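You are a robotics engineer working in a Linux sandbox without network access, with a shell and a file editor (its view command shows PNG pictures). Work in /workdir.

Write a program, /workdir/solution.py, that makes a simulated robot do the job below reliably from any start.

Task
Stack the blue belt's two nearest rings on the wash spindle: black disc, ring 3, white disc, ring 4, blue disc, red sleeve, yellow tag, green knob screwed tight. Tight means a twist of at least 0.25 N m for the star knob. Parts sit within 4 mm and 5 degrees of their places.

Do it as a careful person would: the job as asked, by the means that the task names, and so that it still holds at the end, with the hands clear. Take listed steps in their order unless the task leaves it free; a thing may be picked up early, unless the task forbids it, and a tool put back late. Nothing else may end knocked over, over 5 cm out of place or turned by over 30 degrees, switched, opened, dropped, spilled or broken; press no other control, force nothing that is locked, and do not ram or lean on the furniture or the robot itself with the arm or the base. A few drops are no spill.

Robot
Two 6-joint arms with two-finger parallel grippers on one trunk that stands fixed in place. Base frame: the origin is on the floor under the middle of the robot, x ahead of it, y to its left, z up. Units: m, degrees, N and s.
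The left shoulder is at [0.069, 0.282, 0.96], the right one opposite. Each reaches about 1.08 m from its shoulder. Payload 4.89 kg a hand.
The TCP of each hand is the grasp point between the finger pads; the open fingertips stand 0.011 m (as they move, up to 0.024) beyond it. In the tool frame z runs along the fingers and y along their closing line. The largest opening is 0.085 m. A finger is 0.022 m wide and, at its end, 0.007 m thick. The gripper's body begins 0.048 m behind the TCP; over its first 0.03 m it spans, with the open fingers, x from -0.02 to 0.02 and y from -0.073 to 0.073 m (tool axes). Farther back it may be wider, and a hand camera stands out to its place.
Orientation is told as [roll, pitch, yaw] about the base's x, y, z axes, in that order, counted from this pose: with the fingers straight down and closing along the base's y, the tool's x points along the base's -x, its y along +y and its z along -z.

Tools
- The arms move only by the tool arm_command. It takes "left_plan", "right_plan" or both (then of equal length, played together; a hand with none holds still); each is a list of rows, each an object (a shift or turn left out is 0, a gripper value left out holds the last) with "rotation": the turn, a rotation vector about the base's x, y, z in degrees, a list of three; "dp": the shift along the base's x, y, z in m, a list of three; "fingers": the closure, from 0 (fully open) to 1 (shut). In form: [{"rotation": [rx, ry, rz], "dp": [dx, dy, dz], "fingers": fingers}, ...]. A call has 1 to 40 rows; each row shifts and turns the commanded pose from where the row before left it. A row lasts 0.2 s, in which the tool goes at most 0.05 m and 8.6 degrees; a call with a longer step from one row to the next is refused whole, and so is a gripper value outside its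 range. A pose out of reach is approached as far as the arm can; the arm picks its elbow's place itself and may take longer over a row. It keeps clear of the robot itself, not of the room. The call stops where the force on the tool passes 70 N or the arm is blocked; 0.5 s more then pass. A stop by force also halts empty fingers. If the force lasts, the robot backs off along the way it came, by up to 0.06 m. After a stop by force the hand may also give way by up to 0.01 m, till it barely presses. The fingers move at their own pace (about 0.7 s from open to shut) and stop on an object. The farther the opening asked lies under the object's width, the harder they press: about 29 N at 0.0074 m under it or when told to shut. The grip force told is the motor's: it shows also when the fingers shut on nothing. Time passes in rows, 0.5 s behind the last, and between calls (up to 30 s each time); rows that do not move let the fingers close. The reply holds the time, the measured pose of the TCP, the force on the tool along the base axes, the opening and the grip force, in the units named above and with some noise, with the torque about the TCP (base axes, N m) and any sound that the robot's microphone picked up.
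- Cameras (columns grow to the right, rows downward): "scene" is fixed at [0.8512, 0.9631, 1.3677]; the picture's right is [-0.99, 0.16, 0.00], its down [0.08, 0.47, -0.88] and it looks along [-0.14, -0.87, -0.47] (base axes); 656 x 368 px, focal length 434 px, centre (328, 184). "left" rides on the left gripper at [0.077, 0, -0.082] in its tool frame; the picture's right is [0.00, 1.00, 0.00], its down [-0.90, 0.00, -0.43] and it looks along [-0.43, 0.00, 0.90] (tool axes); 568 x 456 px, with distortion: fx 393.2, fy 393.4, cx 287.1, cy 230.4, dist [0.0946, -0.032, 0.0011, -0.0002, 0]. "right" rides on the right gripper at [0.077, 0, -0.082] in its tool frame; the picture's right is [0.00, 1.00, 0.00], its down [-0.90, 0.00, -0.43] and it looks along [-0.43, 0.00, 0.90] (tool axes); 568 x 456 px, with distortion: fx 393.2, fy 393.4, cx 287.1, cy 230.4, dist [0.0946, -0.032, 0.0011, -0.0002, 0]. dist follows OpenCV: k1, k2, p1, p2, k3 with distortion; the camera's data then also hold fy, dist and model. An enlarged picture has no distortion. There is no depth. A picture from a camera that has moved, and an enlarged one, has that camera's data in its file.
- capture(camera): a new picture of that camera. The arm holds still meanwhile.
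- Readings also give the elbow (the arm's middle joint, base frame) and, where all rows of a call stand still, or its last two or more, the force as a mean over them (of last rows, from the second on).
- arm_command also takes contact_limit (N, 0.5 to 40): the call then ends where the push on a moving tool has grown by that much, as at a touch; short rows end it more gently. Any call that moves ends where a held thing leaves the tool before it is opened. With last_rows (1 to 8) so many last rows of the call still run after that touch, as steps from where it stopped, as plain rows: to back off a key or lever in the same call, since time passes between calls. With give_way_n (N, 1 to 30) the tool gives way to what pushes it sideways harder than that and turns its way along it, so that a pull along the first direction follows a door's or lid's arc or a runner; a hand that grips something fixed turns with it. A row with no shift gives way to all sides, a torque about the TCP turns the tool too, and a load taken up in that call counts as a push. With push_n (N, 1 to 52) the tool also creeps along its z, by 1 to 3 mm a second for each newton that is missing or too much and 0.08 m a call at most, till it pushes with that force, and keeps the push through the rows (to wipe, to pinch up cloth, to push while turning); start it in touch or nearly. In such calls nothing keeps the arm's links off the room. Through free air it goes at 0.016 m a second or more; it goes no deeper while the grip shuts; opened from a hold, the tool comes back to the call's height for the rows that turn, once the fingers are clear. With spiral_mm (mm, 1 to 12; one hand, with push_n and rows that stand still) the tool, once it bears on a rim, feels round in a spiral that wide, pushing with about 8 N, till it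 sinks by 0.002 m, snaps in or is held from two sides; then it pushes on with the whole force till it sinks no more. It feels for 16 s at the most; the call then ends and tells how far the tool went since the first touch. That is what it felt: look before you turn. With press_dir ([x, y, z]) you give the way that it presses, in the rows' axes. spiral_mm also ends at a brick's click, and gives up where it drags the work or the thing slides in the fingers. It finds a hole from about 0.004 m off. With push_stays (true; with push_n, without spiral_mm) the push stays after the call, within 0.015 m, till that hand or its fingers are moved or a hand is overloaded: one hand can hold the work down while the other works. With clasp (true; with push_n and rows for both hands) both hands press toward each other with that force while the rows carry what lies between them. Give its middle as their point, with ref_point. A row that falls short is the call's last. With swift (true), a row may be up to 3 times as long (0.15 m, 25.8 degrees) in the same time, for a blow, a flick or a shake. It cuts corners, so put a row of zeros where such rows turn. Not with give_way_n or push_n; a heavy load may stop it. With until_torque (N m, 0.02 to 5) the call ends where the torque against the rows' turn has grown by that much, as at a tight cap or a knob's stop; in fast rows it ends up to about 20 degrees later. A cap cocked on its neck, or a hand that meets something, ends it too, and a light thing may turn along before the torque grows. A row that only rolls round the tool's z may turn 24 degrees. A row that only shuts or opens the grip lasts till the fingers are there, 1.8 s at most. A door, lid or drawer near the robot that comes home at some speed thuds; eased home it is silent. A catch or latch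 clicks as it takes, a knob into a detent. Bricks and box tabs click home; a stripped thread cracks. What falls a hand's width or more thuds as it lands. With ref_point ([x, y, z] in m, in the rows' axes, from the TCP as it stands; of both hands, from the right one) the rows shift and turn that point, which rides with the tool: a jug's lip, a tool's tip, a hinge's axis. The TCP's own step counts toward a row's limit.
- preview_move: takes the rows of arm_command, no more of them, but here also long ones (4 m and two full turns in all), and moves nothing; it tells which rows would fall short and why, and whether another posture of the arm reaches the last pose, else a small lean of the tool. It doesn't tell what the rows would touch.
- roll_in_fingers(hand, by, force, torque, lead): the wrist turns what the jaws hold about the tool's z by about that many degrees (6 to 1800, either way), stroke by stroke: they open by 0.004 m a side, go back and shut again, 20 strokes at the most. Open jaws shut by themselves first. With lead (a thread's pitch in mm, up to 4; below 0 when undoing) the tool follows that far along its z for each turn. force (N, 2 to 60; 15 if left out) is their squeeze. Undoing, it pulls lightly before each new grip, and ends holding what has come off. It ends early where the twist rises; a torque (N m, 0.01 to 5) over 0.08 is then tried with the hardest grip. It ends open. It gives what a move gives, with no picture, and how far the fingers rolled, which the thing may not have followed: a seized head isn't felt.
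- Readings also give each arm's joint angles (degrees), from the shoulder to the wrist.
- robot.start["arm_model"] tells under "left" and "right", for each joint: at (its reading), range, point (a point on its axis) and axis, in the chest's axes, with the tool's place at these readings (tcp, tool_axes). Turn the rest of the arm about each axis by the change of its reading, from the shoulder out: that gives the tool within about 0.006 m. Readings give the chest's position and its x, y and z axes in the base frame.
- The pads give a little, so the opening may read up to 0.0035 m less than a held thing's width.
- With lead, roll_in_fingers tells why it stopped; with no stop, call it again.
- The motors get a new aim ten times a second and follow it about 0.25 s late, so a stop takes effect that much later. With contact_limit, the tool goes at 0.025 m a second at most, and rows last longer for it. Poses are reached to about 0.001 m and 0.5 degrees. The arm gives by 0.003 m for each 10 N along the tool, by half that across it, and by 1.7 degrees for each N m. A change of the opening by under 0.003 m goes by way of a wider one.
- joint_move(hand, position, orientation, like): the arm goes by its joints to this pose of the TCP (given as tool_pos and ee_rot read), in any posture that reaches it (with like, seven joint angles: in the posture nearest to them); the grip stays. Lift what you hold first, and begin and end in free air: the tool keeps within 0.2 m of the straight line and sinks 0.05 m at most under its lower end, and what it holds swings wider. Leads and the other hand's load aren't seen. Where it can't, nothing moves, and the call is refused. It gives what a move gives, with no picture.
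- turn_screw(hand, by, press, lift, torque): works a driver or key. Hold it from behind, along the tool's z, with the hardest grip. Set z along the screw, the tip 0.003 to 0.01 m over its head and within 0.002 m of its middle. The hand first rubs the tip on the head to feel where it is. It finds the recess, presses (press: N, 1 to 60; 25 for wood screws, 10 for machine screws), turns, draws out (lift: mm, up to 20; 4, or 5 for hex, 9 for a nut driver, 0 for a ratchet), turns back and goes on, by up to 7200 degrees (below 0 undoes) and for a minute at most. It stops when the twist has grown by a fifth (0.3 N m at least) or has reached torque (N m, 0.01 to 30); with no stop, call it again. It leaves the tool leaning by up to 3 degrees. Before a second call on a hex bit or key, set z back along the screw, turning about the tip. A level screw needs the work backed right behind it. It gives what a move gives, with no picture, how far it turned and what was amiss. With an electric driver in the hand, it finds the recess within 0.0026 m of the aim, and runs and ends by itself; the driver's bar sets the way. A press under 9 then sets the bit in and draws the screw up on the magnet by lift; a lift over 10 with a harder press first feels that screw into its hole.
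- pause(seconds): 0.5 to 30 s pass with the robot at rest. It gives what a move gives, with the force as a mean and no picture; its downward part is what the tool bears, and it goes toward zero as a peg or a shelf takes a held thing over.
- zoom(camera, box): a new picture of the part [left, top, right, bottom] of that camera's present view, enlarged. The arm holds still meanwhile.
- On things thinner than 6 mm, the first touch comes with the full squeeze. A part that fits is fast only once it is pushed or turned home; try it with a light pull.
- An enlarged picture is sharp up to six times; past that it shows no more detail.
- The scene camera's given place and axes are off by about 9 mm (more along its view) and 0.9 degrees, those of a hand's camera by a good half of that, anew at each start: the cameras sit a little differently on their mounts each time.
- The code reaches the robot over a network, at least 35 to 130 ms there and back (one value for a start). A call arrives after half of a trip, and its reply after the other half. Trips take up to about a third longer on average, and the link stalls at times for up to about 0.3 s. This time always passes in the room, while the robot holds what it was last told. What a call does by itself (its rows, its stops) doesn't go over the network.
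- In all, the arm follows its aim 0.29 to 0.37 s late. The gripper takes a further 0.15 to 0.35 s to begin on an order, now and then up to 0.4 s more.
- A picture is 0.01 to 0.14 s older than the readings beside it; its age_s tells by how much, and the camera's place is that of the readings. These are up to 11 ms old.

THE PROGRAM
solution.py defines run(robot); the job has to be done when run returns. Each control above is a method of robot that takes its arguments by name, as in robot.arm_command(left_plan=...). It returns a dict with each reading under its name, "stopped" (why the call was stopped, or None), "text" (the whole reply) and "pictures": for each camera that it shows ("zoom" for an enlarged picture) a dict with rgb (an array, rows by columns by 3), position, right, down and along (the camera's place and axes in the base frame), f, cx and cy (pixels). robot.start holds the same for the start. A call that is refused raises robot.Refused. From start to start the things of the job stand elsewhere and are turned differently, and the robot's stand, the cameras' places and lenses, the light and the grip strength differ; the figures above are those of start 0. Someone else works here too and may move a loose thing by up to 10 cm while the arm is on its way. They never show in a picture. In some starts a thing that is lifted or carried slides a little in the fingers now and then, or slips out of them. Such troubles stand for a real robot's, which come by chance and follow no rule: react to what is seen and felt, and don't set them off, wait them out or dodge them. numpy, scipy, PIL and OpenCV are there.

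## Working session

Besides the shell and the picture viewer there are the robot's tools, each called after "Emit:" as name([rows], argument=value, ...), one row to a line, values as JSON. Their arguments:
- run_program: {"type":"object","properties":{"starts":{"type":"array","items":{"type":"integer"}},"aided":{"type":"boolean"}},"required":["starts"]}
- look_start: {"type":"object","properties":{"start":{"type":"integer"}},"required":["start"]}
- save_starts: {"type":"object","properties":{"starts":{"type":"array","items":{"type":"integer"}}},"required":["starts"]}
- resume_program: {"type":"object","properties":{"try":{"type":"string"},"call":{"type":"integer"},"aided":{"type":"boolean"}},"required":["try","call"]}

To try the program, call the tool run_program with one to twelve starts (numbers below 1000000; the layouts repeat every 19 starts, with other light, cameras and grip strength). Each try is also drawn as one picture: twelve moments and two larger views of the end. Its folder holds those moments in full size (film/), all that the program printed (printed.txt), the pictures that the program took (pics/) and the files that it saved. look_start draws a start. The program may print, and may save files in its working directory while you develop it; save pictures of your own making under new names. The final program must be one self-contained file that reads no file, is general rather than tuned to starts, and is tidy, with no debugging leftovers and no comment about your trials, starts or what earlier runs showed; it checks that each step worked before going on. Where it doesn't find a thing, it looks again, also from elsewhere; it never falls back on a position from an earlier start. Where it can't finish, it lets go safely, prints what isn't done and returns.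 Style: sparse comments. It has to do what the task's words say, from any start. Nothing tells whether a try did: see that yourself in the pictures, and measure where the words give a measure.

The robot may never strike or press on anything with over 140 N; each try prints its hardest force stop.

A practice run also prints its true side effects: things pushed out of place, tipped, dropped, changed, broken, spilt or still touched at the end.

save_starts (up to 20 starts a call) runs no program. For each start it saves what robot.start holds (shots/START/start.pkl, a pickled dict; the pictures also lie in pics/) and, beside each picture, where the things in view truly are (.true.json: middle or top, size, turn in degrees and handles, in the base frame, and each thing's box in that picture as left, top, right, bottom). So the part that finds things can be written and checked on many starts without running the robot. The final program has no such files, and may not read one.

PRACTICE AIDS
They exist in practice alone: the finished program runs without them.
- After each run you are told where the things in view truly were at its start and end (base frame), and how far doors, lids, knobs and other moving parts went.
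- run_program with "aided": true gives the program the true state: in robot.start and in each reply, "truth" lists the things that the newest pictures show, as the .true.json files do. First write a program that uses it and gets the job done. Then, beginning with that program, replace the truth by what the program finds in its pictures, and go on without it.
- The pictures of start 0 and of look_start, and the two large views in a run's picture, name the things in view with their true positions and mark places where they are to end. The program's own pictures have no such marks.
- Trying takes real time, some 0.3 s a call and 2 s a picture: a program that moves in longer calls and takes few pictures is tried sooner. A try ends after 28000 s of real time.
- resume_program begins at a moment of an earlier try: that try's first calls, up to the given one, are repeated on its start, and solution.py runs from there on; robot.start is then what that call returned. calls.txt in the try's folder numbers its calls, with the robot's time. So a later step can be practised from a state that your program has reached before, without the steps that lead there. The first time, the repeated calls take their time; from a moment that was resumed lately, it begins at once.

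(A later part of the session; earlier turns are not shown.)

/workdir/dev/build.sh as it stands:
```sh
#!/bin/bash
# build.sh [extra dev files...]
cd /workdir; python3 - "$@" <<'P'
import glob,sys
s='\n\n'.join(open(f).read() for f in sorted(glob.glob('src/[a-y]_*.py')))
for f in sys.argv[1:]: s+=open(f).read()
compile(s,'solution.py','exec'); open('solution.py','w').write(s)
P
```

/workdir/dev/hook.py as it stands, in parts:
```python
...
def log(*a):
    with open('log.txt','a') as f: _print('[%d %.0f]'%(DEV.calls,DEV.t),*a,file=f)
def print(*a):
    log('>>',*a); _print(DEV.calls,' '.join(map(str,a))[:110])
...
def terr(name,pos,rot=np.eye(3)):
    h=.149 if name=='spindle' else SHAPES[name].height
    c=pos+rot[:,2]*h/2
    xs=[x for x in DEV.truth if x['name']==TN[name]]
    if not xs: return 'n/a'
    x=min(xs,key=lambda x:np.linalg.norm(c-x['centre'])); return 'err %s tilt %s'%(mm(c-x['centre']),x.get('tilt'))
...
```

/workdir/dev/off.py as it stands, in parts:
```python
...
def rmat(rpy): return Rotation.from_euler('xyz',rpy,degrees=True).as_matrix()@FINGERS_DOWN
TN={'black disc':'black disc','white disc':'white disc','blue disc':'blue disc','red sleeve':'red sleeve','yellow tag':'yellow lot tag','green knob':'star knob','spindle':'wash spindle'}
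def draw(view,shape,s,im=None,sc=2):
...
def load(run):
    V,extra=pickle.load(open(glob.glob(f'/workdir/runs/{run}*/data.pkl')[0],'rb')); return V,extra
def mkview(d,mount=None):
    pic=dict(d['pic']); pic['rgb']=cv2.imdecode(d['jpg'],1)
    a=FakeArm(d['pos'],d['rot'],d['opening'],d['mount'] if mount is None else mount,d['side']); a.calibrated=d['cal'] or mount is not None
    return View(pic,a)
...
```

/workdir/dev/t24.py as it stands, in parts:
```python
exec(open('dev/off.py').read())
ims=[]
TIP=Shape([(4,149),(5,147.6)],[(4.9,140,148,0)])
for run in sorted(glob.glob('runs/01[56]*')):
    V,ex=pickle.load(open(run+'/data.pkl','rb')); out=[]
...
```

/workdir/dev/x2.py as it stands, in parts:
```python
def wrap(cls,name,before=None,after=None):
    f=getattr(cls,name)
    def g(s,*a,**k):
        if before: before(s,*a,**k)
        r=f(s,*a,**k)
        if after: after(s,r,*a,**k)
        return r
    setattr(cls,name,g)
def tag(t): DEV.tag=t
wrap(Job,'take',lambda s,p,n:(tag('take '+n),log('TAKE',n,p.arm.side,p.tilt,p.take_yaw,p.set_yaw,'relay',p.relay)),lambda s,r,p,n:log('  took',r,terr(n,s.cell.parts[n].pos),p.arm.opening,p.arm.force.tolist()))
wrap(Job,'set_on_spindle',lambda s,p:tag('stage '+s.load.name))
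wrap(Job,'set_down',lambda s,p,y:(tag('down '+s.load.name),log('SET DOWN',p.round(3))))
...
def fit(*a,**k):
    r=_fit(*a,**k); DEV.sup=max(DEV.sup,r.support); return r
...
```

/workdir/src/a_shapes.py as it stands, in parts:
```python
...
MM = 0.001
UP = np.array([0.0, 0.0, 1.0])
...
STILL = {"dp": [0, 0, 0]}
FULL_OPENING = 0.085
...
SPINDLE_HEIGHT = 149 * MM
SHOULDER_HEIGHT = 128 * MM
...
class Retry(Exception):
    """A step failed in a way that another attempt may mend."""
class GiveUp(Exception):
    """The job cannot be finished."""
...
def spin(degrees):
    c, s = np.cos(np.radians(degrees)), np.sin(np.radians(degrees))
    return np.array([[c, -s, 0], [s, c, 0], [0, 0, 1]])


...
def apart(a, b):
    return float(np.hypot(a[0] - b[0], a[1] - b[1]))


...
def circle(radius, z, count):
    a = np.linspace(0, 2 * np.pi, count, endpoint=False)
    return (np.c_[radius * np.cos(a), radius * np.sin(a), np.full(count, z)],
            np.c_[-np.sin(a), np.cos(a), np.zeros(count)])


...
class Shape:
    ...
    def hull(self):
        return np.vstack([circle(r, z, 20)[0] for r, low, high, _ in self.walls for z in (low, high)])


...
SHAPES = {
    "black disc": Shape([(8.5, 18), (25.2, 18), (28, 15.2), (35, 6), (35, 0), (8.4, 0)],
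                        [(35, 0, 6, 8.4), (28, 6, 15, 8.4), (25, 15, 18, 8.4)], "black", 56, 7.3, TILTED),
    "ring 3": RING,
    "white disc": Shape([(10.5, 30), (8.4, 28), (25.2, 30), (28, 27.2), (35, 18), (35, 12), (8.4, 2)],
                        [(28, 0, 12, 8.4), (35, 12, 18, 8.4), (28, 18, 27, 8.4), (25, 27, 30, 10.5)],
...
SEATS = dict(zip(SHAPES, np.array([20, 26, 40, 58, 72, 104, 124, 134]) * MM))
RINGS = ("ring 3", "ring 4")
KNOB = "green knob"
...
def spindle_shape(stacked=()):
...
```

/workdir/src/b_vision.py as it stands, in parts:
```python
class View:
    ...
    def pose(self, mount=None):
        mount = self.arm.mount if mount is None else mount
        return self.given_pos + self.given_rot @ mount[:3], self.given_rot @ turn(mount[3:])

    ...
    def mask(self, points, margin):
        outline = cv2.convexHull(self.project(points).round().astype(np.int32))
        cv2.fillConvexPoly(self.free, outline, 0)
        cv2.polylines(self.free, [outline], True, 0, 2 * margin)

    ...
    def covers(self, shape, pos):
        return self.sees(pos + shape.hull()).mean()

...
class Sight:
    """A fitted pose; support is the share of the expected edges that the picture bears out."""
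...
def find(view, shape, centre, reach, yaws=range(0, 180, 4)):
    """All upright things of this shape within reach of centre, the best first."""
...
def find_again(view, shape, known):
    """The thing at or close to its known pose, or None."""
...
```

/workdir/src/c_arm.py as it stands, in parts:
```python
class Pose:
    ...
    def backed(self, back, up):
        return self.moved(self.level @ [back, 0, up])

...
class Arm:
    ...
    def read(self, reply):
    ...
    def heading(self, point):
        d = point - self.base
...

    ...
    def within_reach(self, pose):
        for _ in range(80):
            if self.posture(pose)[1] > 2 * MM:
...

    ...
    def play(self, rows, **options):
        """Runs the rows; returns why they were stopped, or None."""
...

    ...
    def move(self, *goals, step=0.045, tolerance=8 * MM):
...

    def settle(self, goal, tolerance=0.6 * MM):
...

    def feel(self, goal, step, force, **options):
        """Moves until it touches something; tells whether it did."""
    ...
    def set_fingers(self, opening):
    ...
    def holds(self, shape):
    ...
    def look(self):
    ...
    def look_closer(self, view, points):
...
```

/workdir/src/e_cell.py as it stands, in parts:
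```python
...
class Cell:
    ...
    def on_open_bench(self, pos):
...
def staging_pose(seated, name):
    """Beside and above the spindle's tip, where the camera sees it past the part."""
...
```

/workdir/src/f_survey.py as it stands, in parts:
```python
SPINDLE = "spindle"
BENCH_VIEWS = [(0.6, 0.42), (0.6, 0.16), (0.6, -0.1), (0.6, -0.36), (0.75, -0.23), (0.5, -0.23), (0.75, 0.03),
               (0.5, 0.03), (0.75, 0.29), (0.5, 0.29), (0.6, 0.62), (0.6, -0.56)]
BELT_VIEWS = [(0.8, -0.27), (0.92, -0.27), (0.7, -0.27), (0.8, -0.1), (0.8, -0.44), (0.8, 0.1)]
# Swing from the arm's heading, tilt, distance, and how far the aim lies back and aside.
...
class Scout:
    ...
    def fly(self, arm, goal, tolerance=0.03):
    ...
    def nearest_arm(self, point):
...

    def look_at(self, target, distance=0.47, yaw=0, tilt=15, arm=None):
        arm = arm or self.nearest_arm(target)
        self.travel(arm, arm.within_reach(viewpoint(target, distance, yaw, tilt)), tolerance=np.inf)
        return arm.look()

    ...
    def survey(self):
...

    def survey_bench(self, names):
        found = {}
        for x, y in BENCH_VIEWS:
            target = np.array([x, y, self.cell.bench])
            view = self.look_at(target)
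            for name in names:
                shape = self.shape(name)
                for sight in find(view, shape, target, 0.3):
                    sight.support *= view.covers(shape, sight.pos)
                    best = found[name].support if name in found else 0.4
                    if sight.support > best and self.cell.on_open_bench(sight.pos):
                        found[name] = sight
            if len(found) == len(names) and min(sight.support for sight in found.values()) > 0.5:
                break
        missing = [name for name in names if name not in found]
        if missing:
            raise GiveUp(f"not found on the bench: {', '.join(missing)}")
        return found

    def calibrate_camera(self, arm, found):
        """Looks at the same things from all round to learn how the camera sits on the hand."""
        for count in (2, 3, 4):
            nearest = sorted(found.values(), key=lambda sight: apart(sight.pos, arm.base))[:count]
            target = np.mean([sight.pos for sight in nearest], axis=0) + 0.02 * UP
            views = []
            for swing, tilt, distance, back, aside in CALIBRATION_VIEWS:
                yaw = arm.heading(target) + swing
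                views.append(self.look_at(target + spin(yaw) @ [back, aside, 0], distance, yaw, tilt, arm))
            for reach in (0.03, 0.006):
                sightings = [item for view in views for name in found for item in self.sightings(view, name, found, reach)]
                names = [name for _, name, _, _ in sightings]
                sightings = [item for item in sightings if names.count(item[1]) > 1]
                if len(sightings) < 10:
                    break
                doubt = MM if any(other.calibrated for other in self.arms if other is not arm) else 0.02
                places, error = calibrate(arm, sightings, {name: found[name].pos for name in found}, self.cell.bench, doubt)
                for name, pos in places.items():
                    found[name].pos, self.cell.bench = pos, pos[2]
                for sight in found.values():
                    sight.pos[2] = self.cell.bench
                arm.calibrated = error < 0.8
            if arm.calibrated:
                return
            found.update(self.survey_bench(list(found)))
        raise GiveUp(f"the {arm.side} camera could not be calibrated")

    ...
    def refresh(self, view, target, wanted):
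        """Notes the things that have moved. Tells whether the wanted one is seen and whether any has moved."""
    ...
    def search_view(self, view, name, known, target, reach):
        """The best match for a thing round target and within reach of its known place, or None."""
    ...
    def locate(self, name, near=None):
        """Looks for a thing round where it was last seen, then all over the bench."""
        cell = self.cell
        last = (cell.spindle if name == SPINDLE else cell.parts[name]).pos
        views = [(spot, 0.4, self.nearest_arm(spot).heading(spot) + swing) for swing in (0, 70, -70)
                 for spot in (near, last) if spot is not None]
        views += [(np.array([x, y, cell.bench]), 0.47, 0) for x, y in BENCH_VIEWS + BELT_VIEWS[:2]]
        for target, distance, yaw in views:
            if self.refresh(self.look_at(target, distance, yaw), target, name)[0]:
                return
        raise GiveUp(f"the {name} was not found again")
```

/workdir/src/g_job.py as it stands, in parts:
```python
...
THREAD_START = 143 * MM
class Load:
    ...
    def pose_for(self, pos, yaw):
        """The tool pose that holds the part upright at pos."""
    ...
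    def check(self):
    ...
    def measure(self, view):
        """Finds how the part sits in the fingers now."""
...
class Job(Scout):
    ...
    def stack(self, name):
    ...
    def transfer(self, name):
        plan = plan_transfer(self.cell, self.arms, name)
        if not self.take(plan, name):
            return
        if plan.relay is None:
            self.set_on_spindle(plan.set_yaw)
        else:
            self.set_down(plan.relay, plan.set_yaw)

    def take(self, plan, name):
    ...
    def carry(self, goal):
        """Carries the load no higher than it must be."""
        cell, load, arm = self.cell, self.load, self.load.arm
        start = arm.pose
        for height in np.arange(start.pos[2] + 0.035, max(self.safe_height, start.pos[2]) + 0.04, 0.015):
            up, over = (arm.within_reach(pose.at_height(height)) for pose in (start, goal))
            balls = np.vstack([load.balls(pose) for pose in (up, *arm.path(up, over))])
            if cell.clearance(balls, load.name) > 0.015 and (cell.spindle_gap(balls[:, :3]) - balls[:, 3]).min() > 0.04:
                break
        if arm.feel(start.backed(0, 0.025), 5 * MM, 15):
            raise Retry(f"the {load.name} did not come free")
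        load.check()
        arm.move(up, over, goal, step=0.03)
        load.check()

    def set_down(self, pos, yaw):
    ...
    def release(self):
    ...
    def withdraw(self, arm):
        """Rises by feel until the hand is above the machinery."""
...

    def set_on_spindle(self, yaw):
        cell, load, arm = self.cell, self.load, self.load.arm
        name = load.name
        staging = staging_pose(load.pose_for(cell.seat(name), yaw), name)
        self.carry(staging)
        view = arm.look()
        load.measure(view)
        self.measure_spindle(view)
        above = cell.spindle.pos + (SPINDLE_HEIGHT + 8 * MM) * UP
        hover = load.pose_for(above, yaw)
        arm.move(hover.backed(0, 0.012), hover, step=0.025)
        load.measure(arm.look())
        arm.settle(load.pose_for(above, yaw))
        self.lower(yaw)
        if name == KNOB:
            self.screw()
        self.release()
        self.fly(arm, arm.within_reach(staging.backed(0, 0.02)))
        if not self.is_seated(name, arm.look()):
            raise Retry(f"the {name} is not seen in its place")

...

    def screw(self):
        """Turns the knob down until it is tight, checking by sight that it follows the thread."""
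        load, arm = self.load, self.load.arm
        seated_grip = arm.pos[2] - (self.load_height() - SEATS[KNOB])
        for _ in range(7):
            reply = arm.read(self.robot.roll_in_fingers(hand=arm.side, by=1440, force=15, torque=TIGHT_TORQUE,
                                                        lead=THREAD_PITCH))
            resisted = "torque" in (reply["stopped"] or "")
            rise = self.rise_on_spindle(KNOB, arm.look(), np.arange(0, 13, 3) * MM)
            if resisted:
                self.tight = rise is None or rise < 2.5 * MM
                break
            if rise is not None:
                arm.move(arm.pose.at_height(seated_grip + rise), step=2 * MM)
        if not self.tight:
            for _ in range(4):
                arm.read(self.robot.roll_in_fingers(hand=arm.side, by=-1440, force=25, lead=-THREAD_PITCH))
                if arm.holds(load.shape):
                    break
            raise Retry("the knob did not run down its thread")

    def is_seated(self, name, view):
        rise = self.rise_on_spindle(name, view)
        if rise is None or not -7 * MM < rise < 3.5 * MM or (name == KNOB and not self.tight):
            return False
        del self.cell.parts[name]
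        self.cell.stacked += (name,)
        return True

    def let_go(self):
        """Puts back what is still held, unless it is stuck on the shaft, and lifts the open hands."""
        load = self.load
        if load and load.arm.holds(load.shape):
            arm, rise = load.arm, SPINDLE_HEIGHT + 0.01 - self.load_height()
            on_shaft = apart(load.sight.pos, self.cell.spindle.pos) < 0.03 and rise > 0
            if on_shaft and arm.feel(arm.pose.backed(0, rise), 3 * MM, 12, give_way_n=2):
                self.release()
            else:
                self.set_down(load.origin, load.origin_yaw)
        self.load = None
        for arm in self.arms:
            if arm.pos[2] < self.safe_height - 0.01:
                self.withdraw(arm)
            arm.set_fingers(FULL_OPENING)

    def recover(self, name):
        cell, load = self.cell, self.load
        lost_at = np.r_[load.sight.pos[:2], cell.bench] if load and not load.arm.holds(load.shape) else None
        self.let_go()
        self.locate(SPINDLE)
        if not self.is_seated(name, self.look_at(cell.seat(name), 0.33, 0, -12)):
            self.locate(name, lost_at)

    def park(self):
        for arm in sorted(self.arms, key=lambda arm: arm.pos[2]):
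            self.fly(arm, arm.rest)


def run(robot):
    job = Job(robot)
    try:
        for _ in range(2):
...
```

View /tmp/m.png

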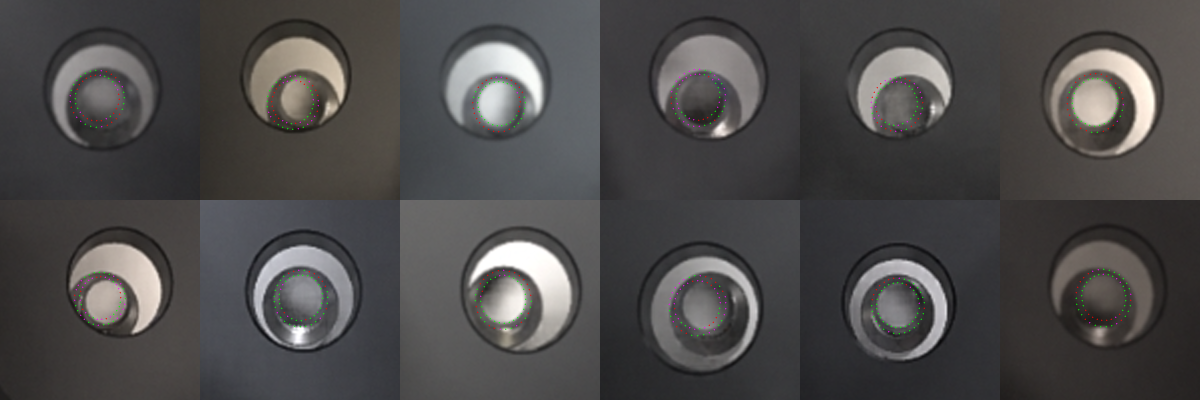

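```bash
cd /workdir; cp -r src dev/src_016; python3 - <<'E'
import re
def sub(f,a,b):
    s=open(f).read(); assert s.count(a)==1,(f,a,s.count(a)); open(f,'w').write(s.replace(a,b))
f='src/f_survey.py'
sub(f,'''BENCH_VIEWS = [(0.6, 0.42), (0.6, 0.16), (0.6, -0.1), (0.6, -0.36), (0.75, -0.23), (0.5, -0.23), (0.75, 0.03),
               (0.5, 0.03), (0.75, 0.29), (0.5, 0.29), (0.6, 0.62), (0.6, -0.56)]
''','''# Rows of views over the bench, from the belt's near end: along it, across it, and the hand's yaw and tilt.
SWEEPS = [(-0.11, (0.62, 0.38, 0.14, -0.1), 0, 8), (-0.22, (-0.22, 0.02, 0.26, 0.5, 0.74), 0, 25),
          (-0.05, (0.55, 0.3, 0.05, -0.2), 45, 0), (-0.05, (-0.1, 0.15, 0.4, 0.65), -45, 0)]
''')
sub(f,'''    def look_at(self, target, distance=0.47, yaw=0, tilt=15, arm=None):''','''    def look_at(self, target, distance, yaw, tilt, arm=None):''')
s=open(f).read()
a=s.index('    def survey_bench(self, names):'); b=s.index('    def calibrate_camera(')
s=s[:a]+'''    def sweep(self, along, across, yaw, tilt):
        belt = self.cell.belt
        return [(np.r_[(belt.pos + belt.rot @ [along, y, 0])[:2], self.cell.bench], 0.47, yaw, tilt) for y in across]

    def survey_bench(self, names):
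        """Sweeps the bench, and takes further looks at whatever was seen poorly or only in part."""
        found = {}
        for sweep in SWEEPS:
            for outlook in self.sweep(*sweep):
                self.note_sights(found, names, *outlook)
            for name, yaw in product(list(found), (0, 60, -60)):
                if found[name].support < 0.55:
                    self.note_sights(found, [name], found[name].pos, 0.42, yaw, 0)
            found = {name: sight for name, sight in found.items() if sight.support > 0.42}
            if len(found) == len(names):
                return found
        raise GiveUp(f"not found on the bench: {', '.join(name for name in names if name not in found)}")

    def note_sights(self, found, names, target, *outlook):
        target = np.r_[target[:2], self.cell.bench]
        view = self.look_at(target, *outlook)
        for name in names:
            for sight in find(view, self.shape(name), target, 0.3):
                sight.support *= view.covers(self.shape(name), sight.pos)
                if self.cell.on_open_bench(sight.pos) and (name not in found or sight.support > found[name].support):
                    found[name] = sight

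'''+s[b:]
open(f,'w').write(s)
sub(f,'''        views = [(spot, 0.4, self.nearest_arm(spot).heading(spot) + swing) for swing in (0, 70, -70)
                 for spot in (near, last) if spot is not None]
        views += [(np.array([x, y, cell.bench]), 0.47, 0) for x, y in BENCH_VIEWS + BELT_VIEWS[:2]]
        for target, distance, yaw in views:
            if self.refresh(self.look_at(target, distance, yaw), target, name)[0]:
                return
''','''        outlooks = [(spot, 0.4, self.nearest_arm(spot).heading(spot) + swing, 10) for swing in (0, 70, -70)
                    for spot in (near, last) if spot is not None]
        outlooks += [outlook for sweep in (*SWEEPS, (0.12, (0,), 0, 0)) for outlook in self.sweep(*sweep)]
        for target, *outlook in outlooks:
            if self.refresh(self.look_at(target, *outlook), target, name)[0]:
                return
''')
f='src/g_job.py'
sub(f,'''        if plan.relay is None:
            self.set_on_spindle(plan.set_yaw)
        else:
            self.set_down(plan.relay, plan.set_yaw)
''','''        if plan.relay is not None:
            self.set_down(plan.relay, plan.set_yaw)
            return
        if not self.load_on_shaft():
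            self.bring_over_spindle(plan.set_yaw)
        self.set_on_spindle()
''')
sub(f,'''        if arm.feel(start.backed(0, 0.025), 5 * MM, 15):
            raise Retry(f"the {load.name} did not come free")
        load.check()
''','''        stopped = arm.feel(start.backed(0, 0.025), 5 * MM, 15)
        load.check()
        if stopped:
            raise Retry(f"the {load.name} did not come free")
''')
s=open(f).read()
a=s.index('    def set_on_spindle(self, yaw):'); b=s.index('    def screw(self):')
s=s[:a]+'''    def bring_over_spindle(self, yaw):
        cell, load, arm = self.cell, self.load, self.load.arm
        self.carry(staging_pose(load.pose_for(cell.seat(load.name), yaw), load.name))
        view = arm.look()
        load.measure(view)
        self.measure_spindle(view)
        above = cell.spindle.pos + (SPINDLE_HEIGHT + 8 * MM) * UP
        hover = load.pose_for(above, yaw)
        arm.move(hover.backed(0, 0.012), hover, step=0.025)
        load.measure(arm.look())
        arm.settle(load.pose_for(above, yaw))

    def measure_spindle(self, view):
        known = self.cell.spindle
        sight = self.search_view(view, SPINDLE, known, known.pos, 0.13)
        if not sight or apart(sight.pos, known.pos) > 0.015:
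            raise Retry("the spindle is not where it was")
        self.cell.spindle = sight

    def load_height(self):
        return self.load.sight.pos[2] - self.cell.bench

    def load_on_shaft(self):
        return apart(self.load.sight.pos, self.cell.spindle.pos) < 0.03 and self.load_height() < SPINDLE_HEIGHT + 5 * MM

    def set_on_spindle(self):
        cell, name, arm = self.cell, self.load.name, self.load.arm
        cell.parts[name].pos = cell.seat(name)
        outlook = staging_pose(self.load.pose_for(cell.seat(name), arm.pose.yaw), name).backed(0, 0.02)
        self.lower()
        if not cell.stacked:
            self.check_threaded()
        if name == KNOB:
            self.screw()
        self.release()
        self.fly(arm, arm.within_reach(outlook))
        if not self.is_seated(name, arm.look()):
            raise Retry(f"the {name} is not seen in its place")

    def lower(self):
        """Lowers the load until it bears on its seat. Where it catches on a rim, the hand feels round for the way on."""
        load, arm, yaw = self.load, self.load.arm, self.load.arm.pose.yaw
        seat = THREAD_START if load.name == KNOB else SEATS[load.name]
        lowest_rim = seat + 3 * MM if load.name in RINGS else max(seat + 1.5 * MM, SHOULDER_HEIGHT - 6 * MM)
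        for attempt in range(6):
            self.descend(seat, 2 * attempt)
            if self.load_height() > lowest_rim:
                arm.play([STILL] * 3, push_n=8, spiral_mm=5, press_dir=[0, 0, -1])
            load.check()
            if abs(self.load_height() - seat) > 3 * MM:
                load.measure(arm.look())
            if self.load_height() < SEATS[load.name] - 5 * MM:
                raise Retry(f"the {load.name} missed its seat")
            if self.load_height() < seat + (7 if load.name in RINGS else 4) * MM:
                return
            centred = self.cell.spindle.pos + (self.load_height() + 3 * MM) * UP
            arm.feel(load.pose_for(centred, yaw), MM, 8, give_way_n=2)
        raise Retry(f"the {load.name} would not go down the spindle")

    def descend(self, seat, extra_force):
        """Goes down to the first touch: gently over the shaft's shoulder and on to the seat, briskly between."""
        arm = self.load.arm
        for level, step, force in ((max(SHOULDER_HEIGHT - 8 * MM, seat + 8 * MM), 2 * MM, 4),
                                   (seat + 8 * MM, 4 * MM, 10), (seat - 0.015, 1.5 * MM, 6)):
            drop = self.load_height() - level
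            if drop > 3 * MM and arm.feel(arm.pose.backed(0, -drop), step, force + extra_force, give_way_n=2):
                return

    def check_threaded(self):
        """Beside the shaft the plate feels just like the first part's seat; a sideways nudge tells them apart."""
        arm, seated = self.load.arm, self.load.arm.pose
        arm.move(seated.backed(0, 4 * MM), step=2 * MM)
        if not arm.feel(seated.backed(5 * MM, 4 * MM), 0.5 * MM, 3):
            raise Retry(f"the {self.load.name} is not on the shaft")
        arm.move(seated, step=2 * MM)

    def rise_on_spindle(self, name, view, highest=0.0):
        """How far the part lies above its seat, or None if it is not seen there."""
        seat, shape = self.cell.seat(name), SHAPES[name]
        if name != KNOB:
            view = view.arm.look_closer(view, seat + np.vstack([shape.hull(), shape.hull() + highest * UP]))
            shaft = [circle(8 * MM, z, 12)[0] for z in (shape.height, SPINDLE_HEIGHT - SEATS[name])]
            view.mask(seat + np.vstack(shaft), 1)
        sight = max((fit(view, shape, seat + guess * UP, np.eye(3), (1, 1, 4, 0, 0, 0), widths=widths)
                     for guess in np.arange(0, highest + MM, 3 * MM)
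                     for widths in ((12, 8, 5, 3, 2, 1.5), (6, 4, 3, 2, 1.5))), key=lambda s: s.support)
        return sight.pos[2] - seat[2] if sight.support > 0.5 else None

'''+s[b:]
open(f,'w').write(s)
sub(f,"arm.look(), np.arange(0, 13, 3) * MM)","arm.look(), 12 * MM)")
s=open(f).read()
a=s.index('    def is_seated(self, name, view):')
s=s[:a]+'''    def is_seated(self, name, view):
        cell = self.cell
        cell.spindle = find_again(view, spindle_shape(cell.stacked + (name,)), cell.spindle) or cell.spindle
        rise = self.rise_on_spindle(name, view)
        if rise is None or not -7 * MM < rise < 3.5 * MM or (name == KNOB and not self.tight):
            return False
        del cell.parts[name]
        cell.stacked += (name,)
        return True

    def put_back(self):
        """Sets the load down where it came from or, if it cannot be brought there, where it is."""
        load, arm = self.load, self.load.arm
        above_tip = arm.pose.backed(0, SPINDLE_HEIGHT + 0.01 - self.load_height())
        if not (self.load_on_shaft() and arm.feel(above_tip, 3 * MM, 12, give_way_n=2)):
            with suppress(Retry):
                self.set_down(load.origin, load.origin_yaw)
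        if self.load and arm.holds(load.shape):
            arm.feel(arm.pose.backed(0, -self.load_height() - 0.01), 3 * MM, 4)
            self.release()

    def let_go(self):
        if self.load and self.load.arm.holds(self.load.shape):
            self.put_back()
        self.load = None
        for arm in self.arms:
            if arm.pos[2] < self.safe_height - 0.01:
                self.withdraw(arm)
            arm.set_fingers(FULL_OPENING)

    def recover(self, name):
        """Empties the hands and finds out where the spindle and the part are now."""
        cell, load = self.cell, self.load
        lost_at = np.r_[load.sight.pos[:2], cell.bench] if load and not load.arm.holds(load.shape) else None
        self.let_go()
        left_on_spindle = apart(cell.parts[name].pos, cell.spindle.pos) < 0.02
        self.locate(SPINDLE)
        for yaw in (0, 50, -50) if left_on_spindle else ():
            view = self.look_at(cell.seat(name), 0.33, yaw, -12)
            if self.is_seated(name, view):
                return
            rise = self.rise_on_spindle(name, view, SPINDLE_HEIGHT - SEATS[name])
            if rise is not None:
                cell.parts[name].pos = cell.seat(name) + rise * UP
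                return
        self.locate(name, lost_at)

    def clear_hands(self):
        for _ in range(3):
            with suppress(Retry, self.robot.Refused):
                self.let_go()
                for arm in sorted(self.arms, key=lambda arm: arm.pos[2]):
                    self.fly(arm, arm.rest)
                return
        print("The hands could not be moved clear.")


def run(robot):
    job = Job(robot)
    try:
        for _ in range(2):
            with suppress(Retry):
                job.survey()
                break
        else:
            raise GiveUp("the hands were stopped while looking round")
        for name in SHAPES:
            job.stack(name)
    except (GiveUp, robot.Refused) as trouble:
        print(f"Stopped: {trouble}.")
    job.clear_hands()
    missing = [name for name in SHAPES if name not in job.cell.stacked]
    print(f"Not done: {', '.join(missing)}." if missing else "All parts are stacked and the knob is tight.")
'''
open(f,'w').write(s)
f='dev/x2.py'
sub(f,"wrap(Job,'set_on_spindle',lambda s,p:tag('stage '+s.load.name))","wrap(Job,'bring_over_spindle',lambda s,p:tag('stage '+s.load.name))\nwrap(Job,'is_seated',None,lambda s,r,n,v:log('  refit %.2f'%s.cell.spindle.support,r,terr('spindle',s.cell.spindle.pos)))\nwrap(Scout,'survey_bench',lambda s,n:tag('bench x'),lambda s,r,n:(tag('cal x'),log('bench',{k:round(float(v.support),2) for k,v in r.items()})))")
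E
cat > dev/t25.py <<'E'
exec(open('dev/off.py').read())
for run in sorted(glob.glob('runs/01[56]*')):
    V,ex=pickle.load(open(run+'/data.pkl','rb')); out=[]; seen=set()
    for d in V:
        if d['tag'].startswith('confirm') and d['tag'] not in seen:
            n=d['tag'][8:]; sp=[x for x in d['truth'] if x['name']=='wash spindle']
            if not sp: continue
            seen.add(d['tag']); st=tuple(list(SHAPES)[:list(SHAPES).index(n)+1]); v=mkview(d)
            p=np.r_[sp[0]['centre'][:2],ex['bench']]
            s=find_again(v,spindle_shape(st),Sight(p+[.002,-.001,0],spin(sp[0]['yaw']+1)))
            out.append('%.2f:%.1f'%(s.support,apart(s.pos,p)*1e3) if s else 'None    ')
    print(run[5:].ljust(12),*out)
E
python3 dev/t25.py
```

```text
015_start1   0.71:0.5 0.71:0.8 0.56:0.5 0.75:0.7 0.63:0.6 0.59:0.3 0.62:0.9 0.69:1.1
015_start12  0.77:0.9 0.77:0.3 0.77:0.1 0.67:0.1 0.68:0.7 0.64:0.5 0.69:0.9 None    
015_start17  0.71:0.8 0.68:0.6 0.68:0.5 0.65:0.6 0.62:0.5 0.68:0.8 0.65:0.7 0.52:0.9
015_start18  0.82:0.4 0.58:0.0 0.65:0.5 0.63:0.1 0.51:0.6 0.52:0.8 0.58:0.5 0.48:0.2
015_start2   0.75:0.9 0.73:0.7 0.73:1.5 0.69:0.8 0.55:1.6 0.56:1.2 0.58:1.2 0.48:1.8
015_start4   0.77:1.4 0.64:1.4 0.62:1.5 0.69:1.2 0.62:1.4 0.65:0.7 0.64:1.3 0.54:0.7
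015_start7   0.80:0.9 0.69:0.6 0.76:0.6 0.76:0.7 0.76:0.5 0.72:0.8 0.79:0.8 0.60:1.1
015_start8   0.73:1.0 0.57:0.5 0.71:0.7 0.51:0.4 0.49:0.2 0.63:1.0 0.62:0.9 0.60:0.2
016_start11  0.74:0.4 0.70:0.2 0.68:0.3 0.69:0.5 0.62:0.2 0.63:0.4 0.75:0.5 0.62:0.4
016_start14  0.79:1.0 0.68:1.1 0.76:1.0 0.65:0.6 0.72:1.4 0.71:1.6 0.75:1.2 0.63:0.9
016_start15  0.76:0.8 0.65:0.2 0.65:0.2 0.61:0.7 0.61:0.8 0.58:0.6 0.65:0.6 0.53:0.5
016_start16  0.71:1.2 0.70:0.8 0.57:0.9 0.65:0.7 0.67:0.7 0.60:0.7 0.64:0.7 0.59:0.5
016_start19  0.78:0.7
016_start22 
016_start29  0.79:0.3 0.68:0.2 0.64:0.4 0.61:0.2 0.61:0.2 0.65:0.4 0.59:0.4 0.59:0.3
016_start32  0.78:0.6 0.74:0.7 0.65:0.6 0.69:0.5 0.63:0.3 0.69:0.4 0.67:0.3 0.58:0.3
016_start37  0.80:0.3 0.83:0.4 0.75:0.5 0.72:0.6 0.67:1.2 0.67:1.0 0.67:0.4 0.70:0.1
016_start5   0.75:1.2 0.83:1.0 0.73:1.4 0.83:1.1 0.71:1.3 0.77:1.0 0.73:1.5 0.70:1.1
016_start6   0.79:1.4 0.60:0.9 0.61:0.8 0.63:0.6 0.73:1.3 0.59:0.7 0.63:0.6 0.64:0.7
016_start9   0.77:0.8 0.61:0.2 0.70:0.6 0.53:0.2 0.60:1.4 0.62:1.2 0.51:0.5 0.60:0.9
```

```bash
cd /workdir; python3 - <<'E'
def sub(f,a,b):
    s=open(f).read(); assert s.count(a)==1,(f,a,s.count(a)); open(f,'w').write(s.replace(a,b))
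f='src/g_job.py'
sub(f,"(seat - 0.015, 1.5 * MM, 6)","(seat - 0.018, 1.5 * MM, 6)")
sub(f,'''            self.descend(seat, 2 * attempt)
            if self.load_height() > lowest_rim:
                arm.play([STILL] * 3, push_n=8, spiral_mm=5, press_dir=[0, 0, -1])
            load.check()
''','''            self.descend(seat, 2 * attempt)
            if self.load_height() > lowest_rim and arm.holds(load.shape):
                arm.play([STILL] * 3, push_n=8, spiral_mm=5, press_dir=[0, 0, -1])
            load.check()
''')
E
dev/build.sh dev/hook.py dev/x2.py; python3 -m pyflakes solution.py 2>&1 | head
```

```text
python3.13: No module named pyflakes
```

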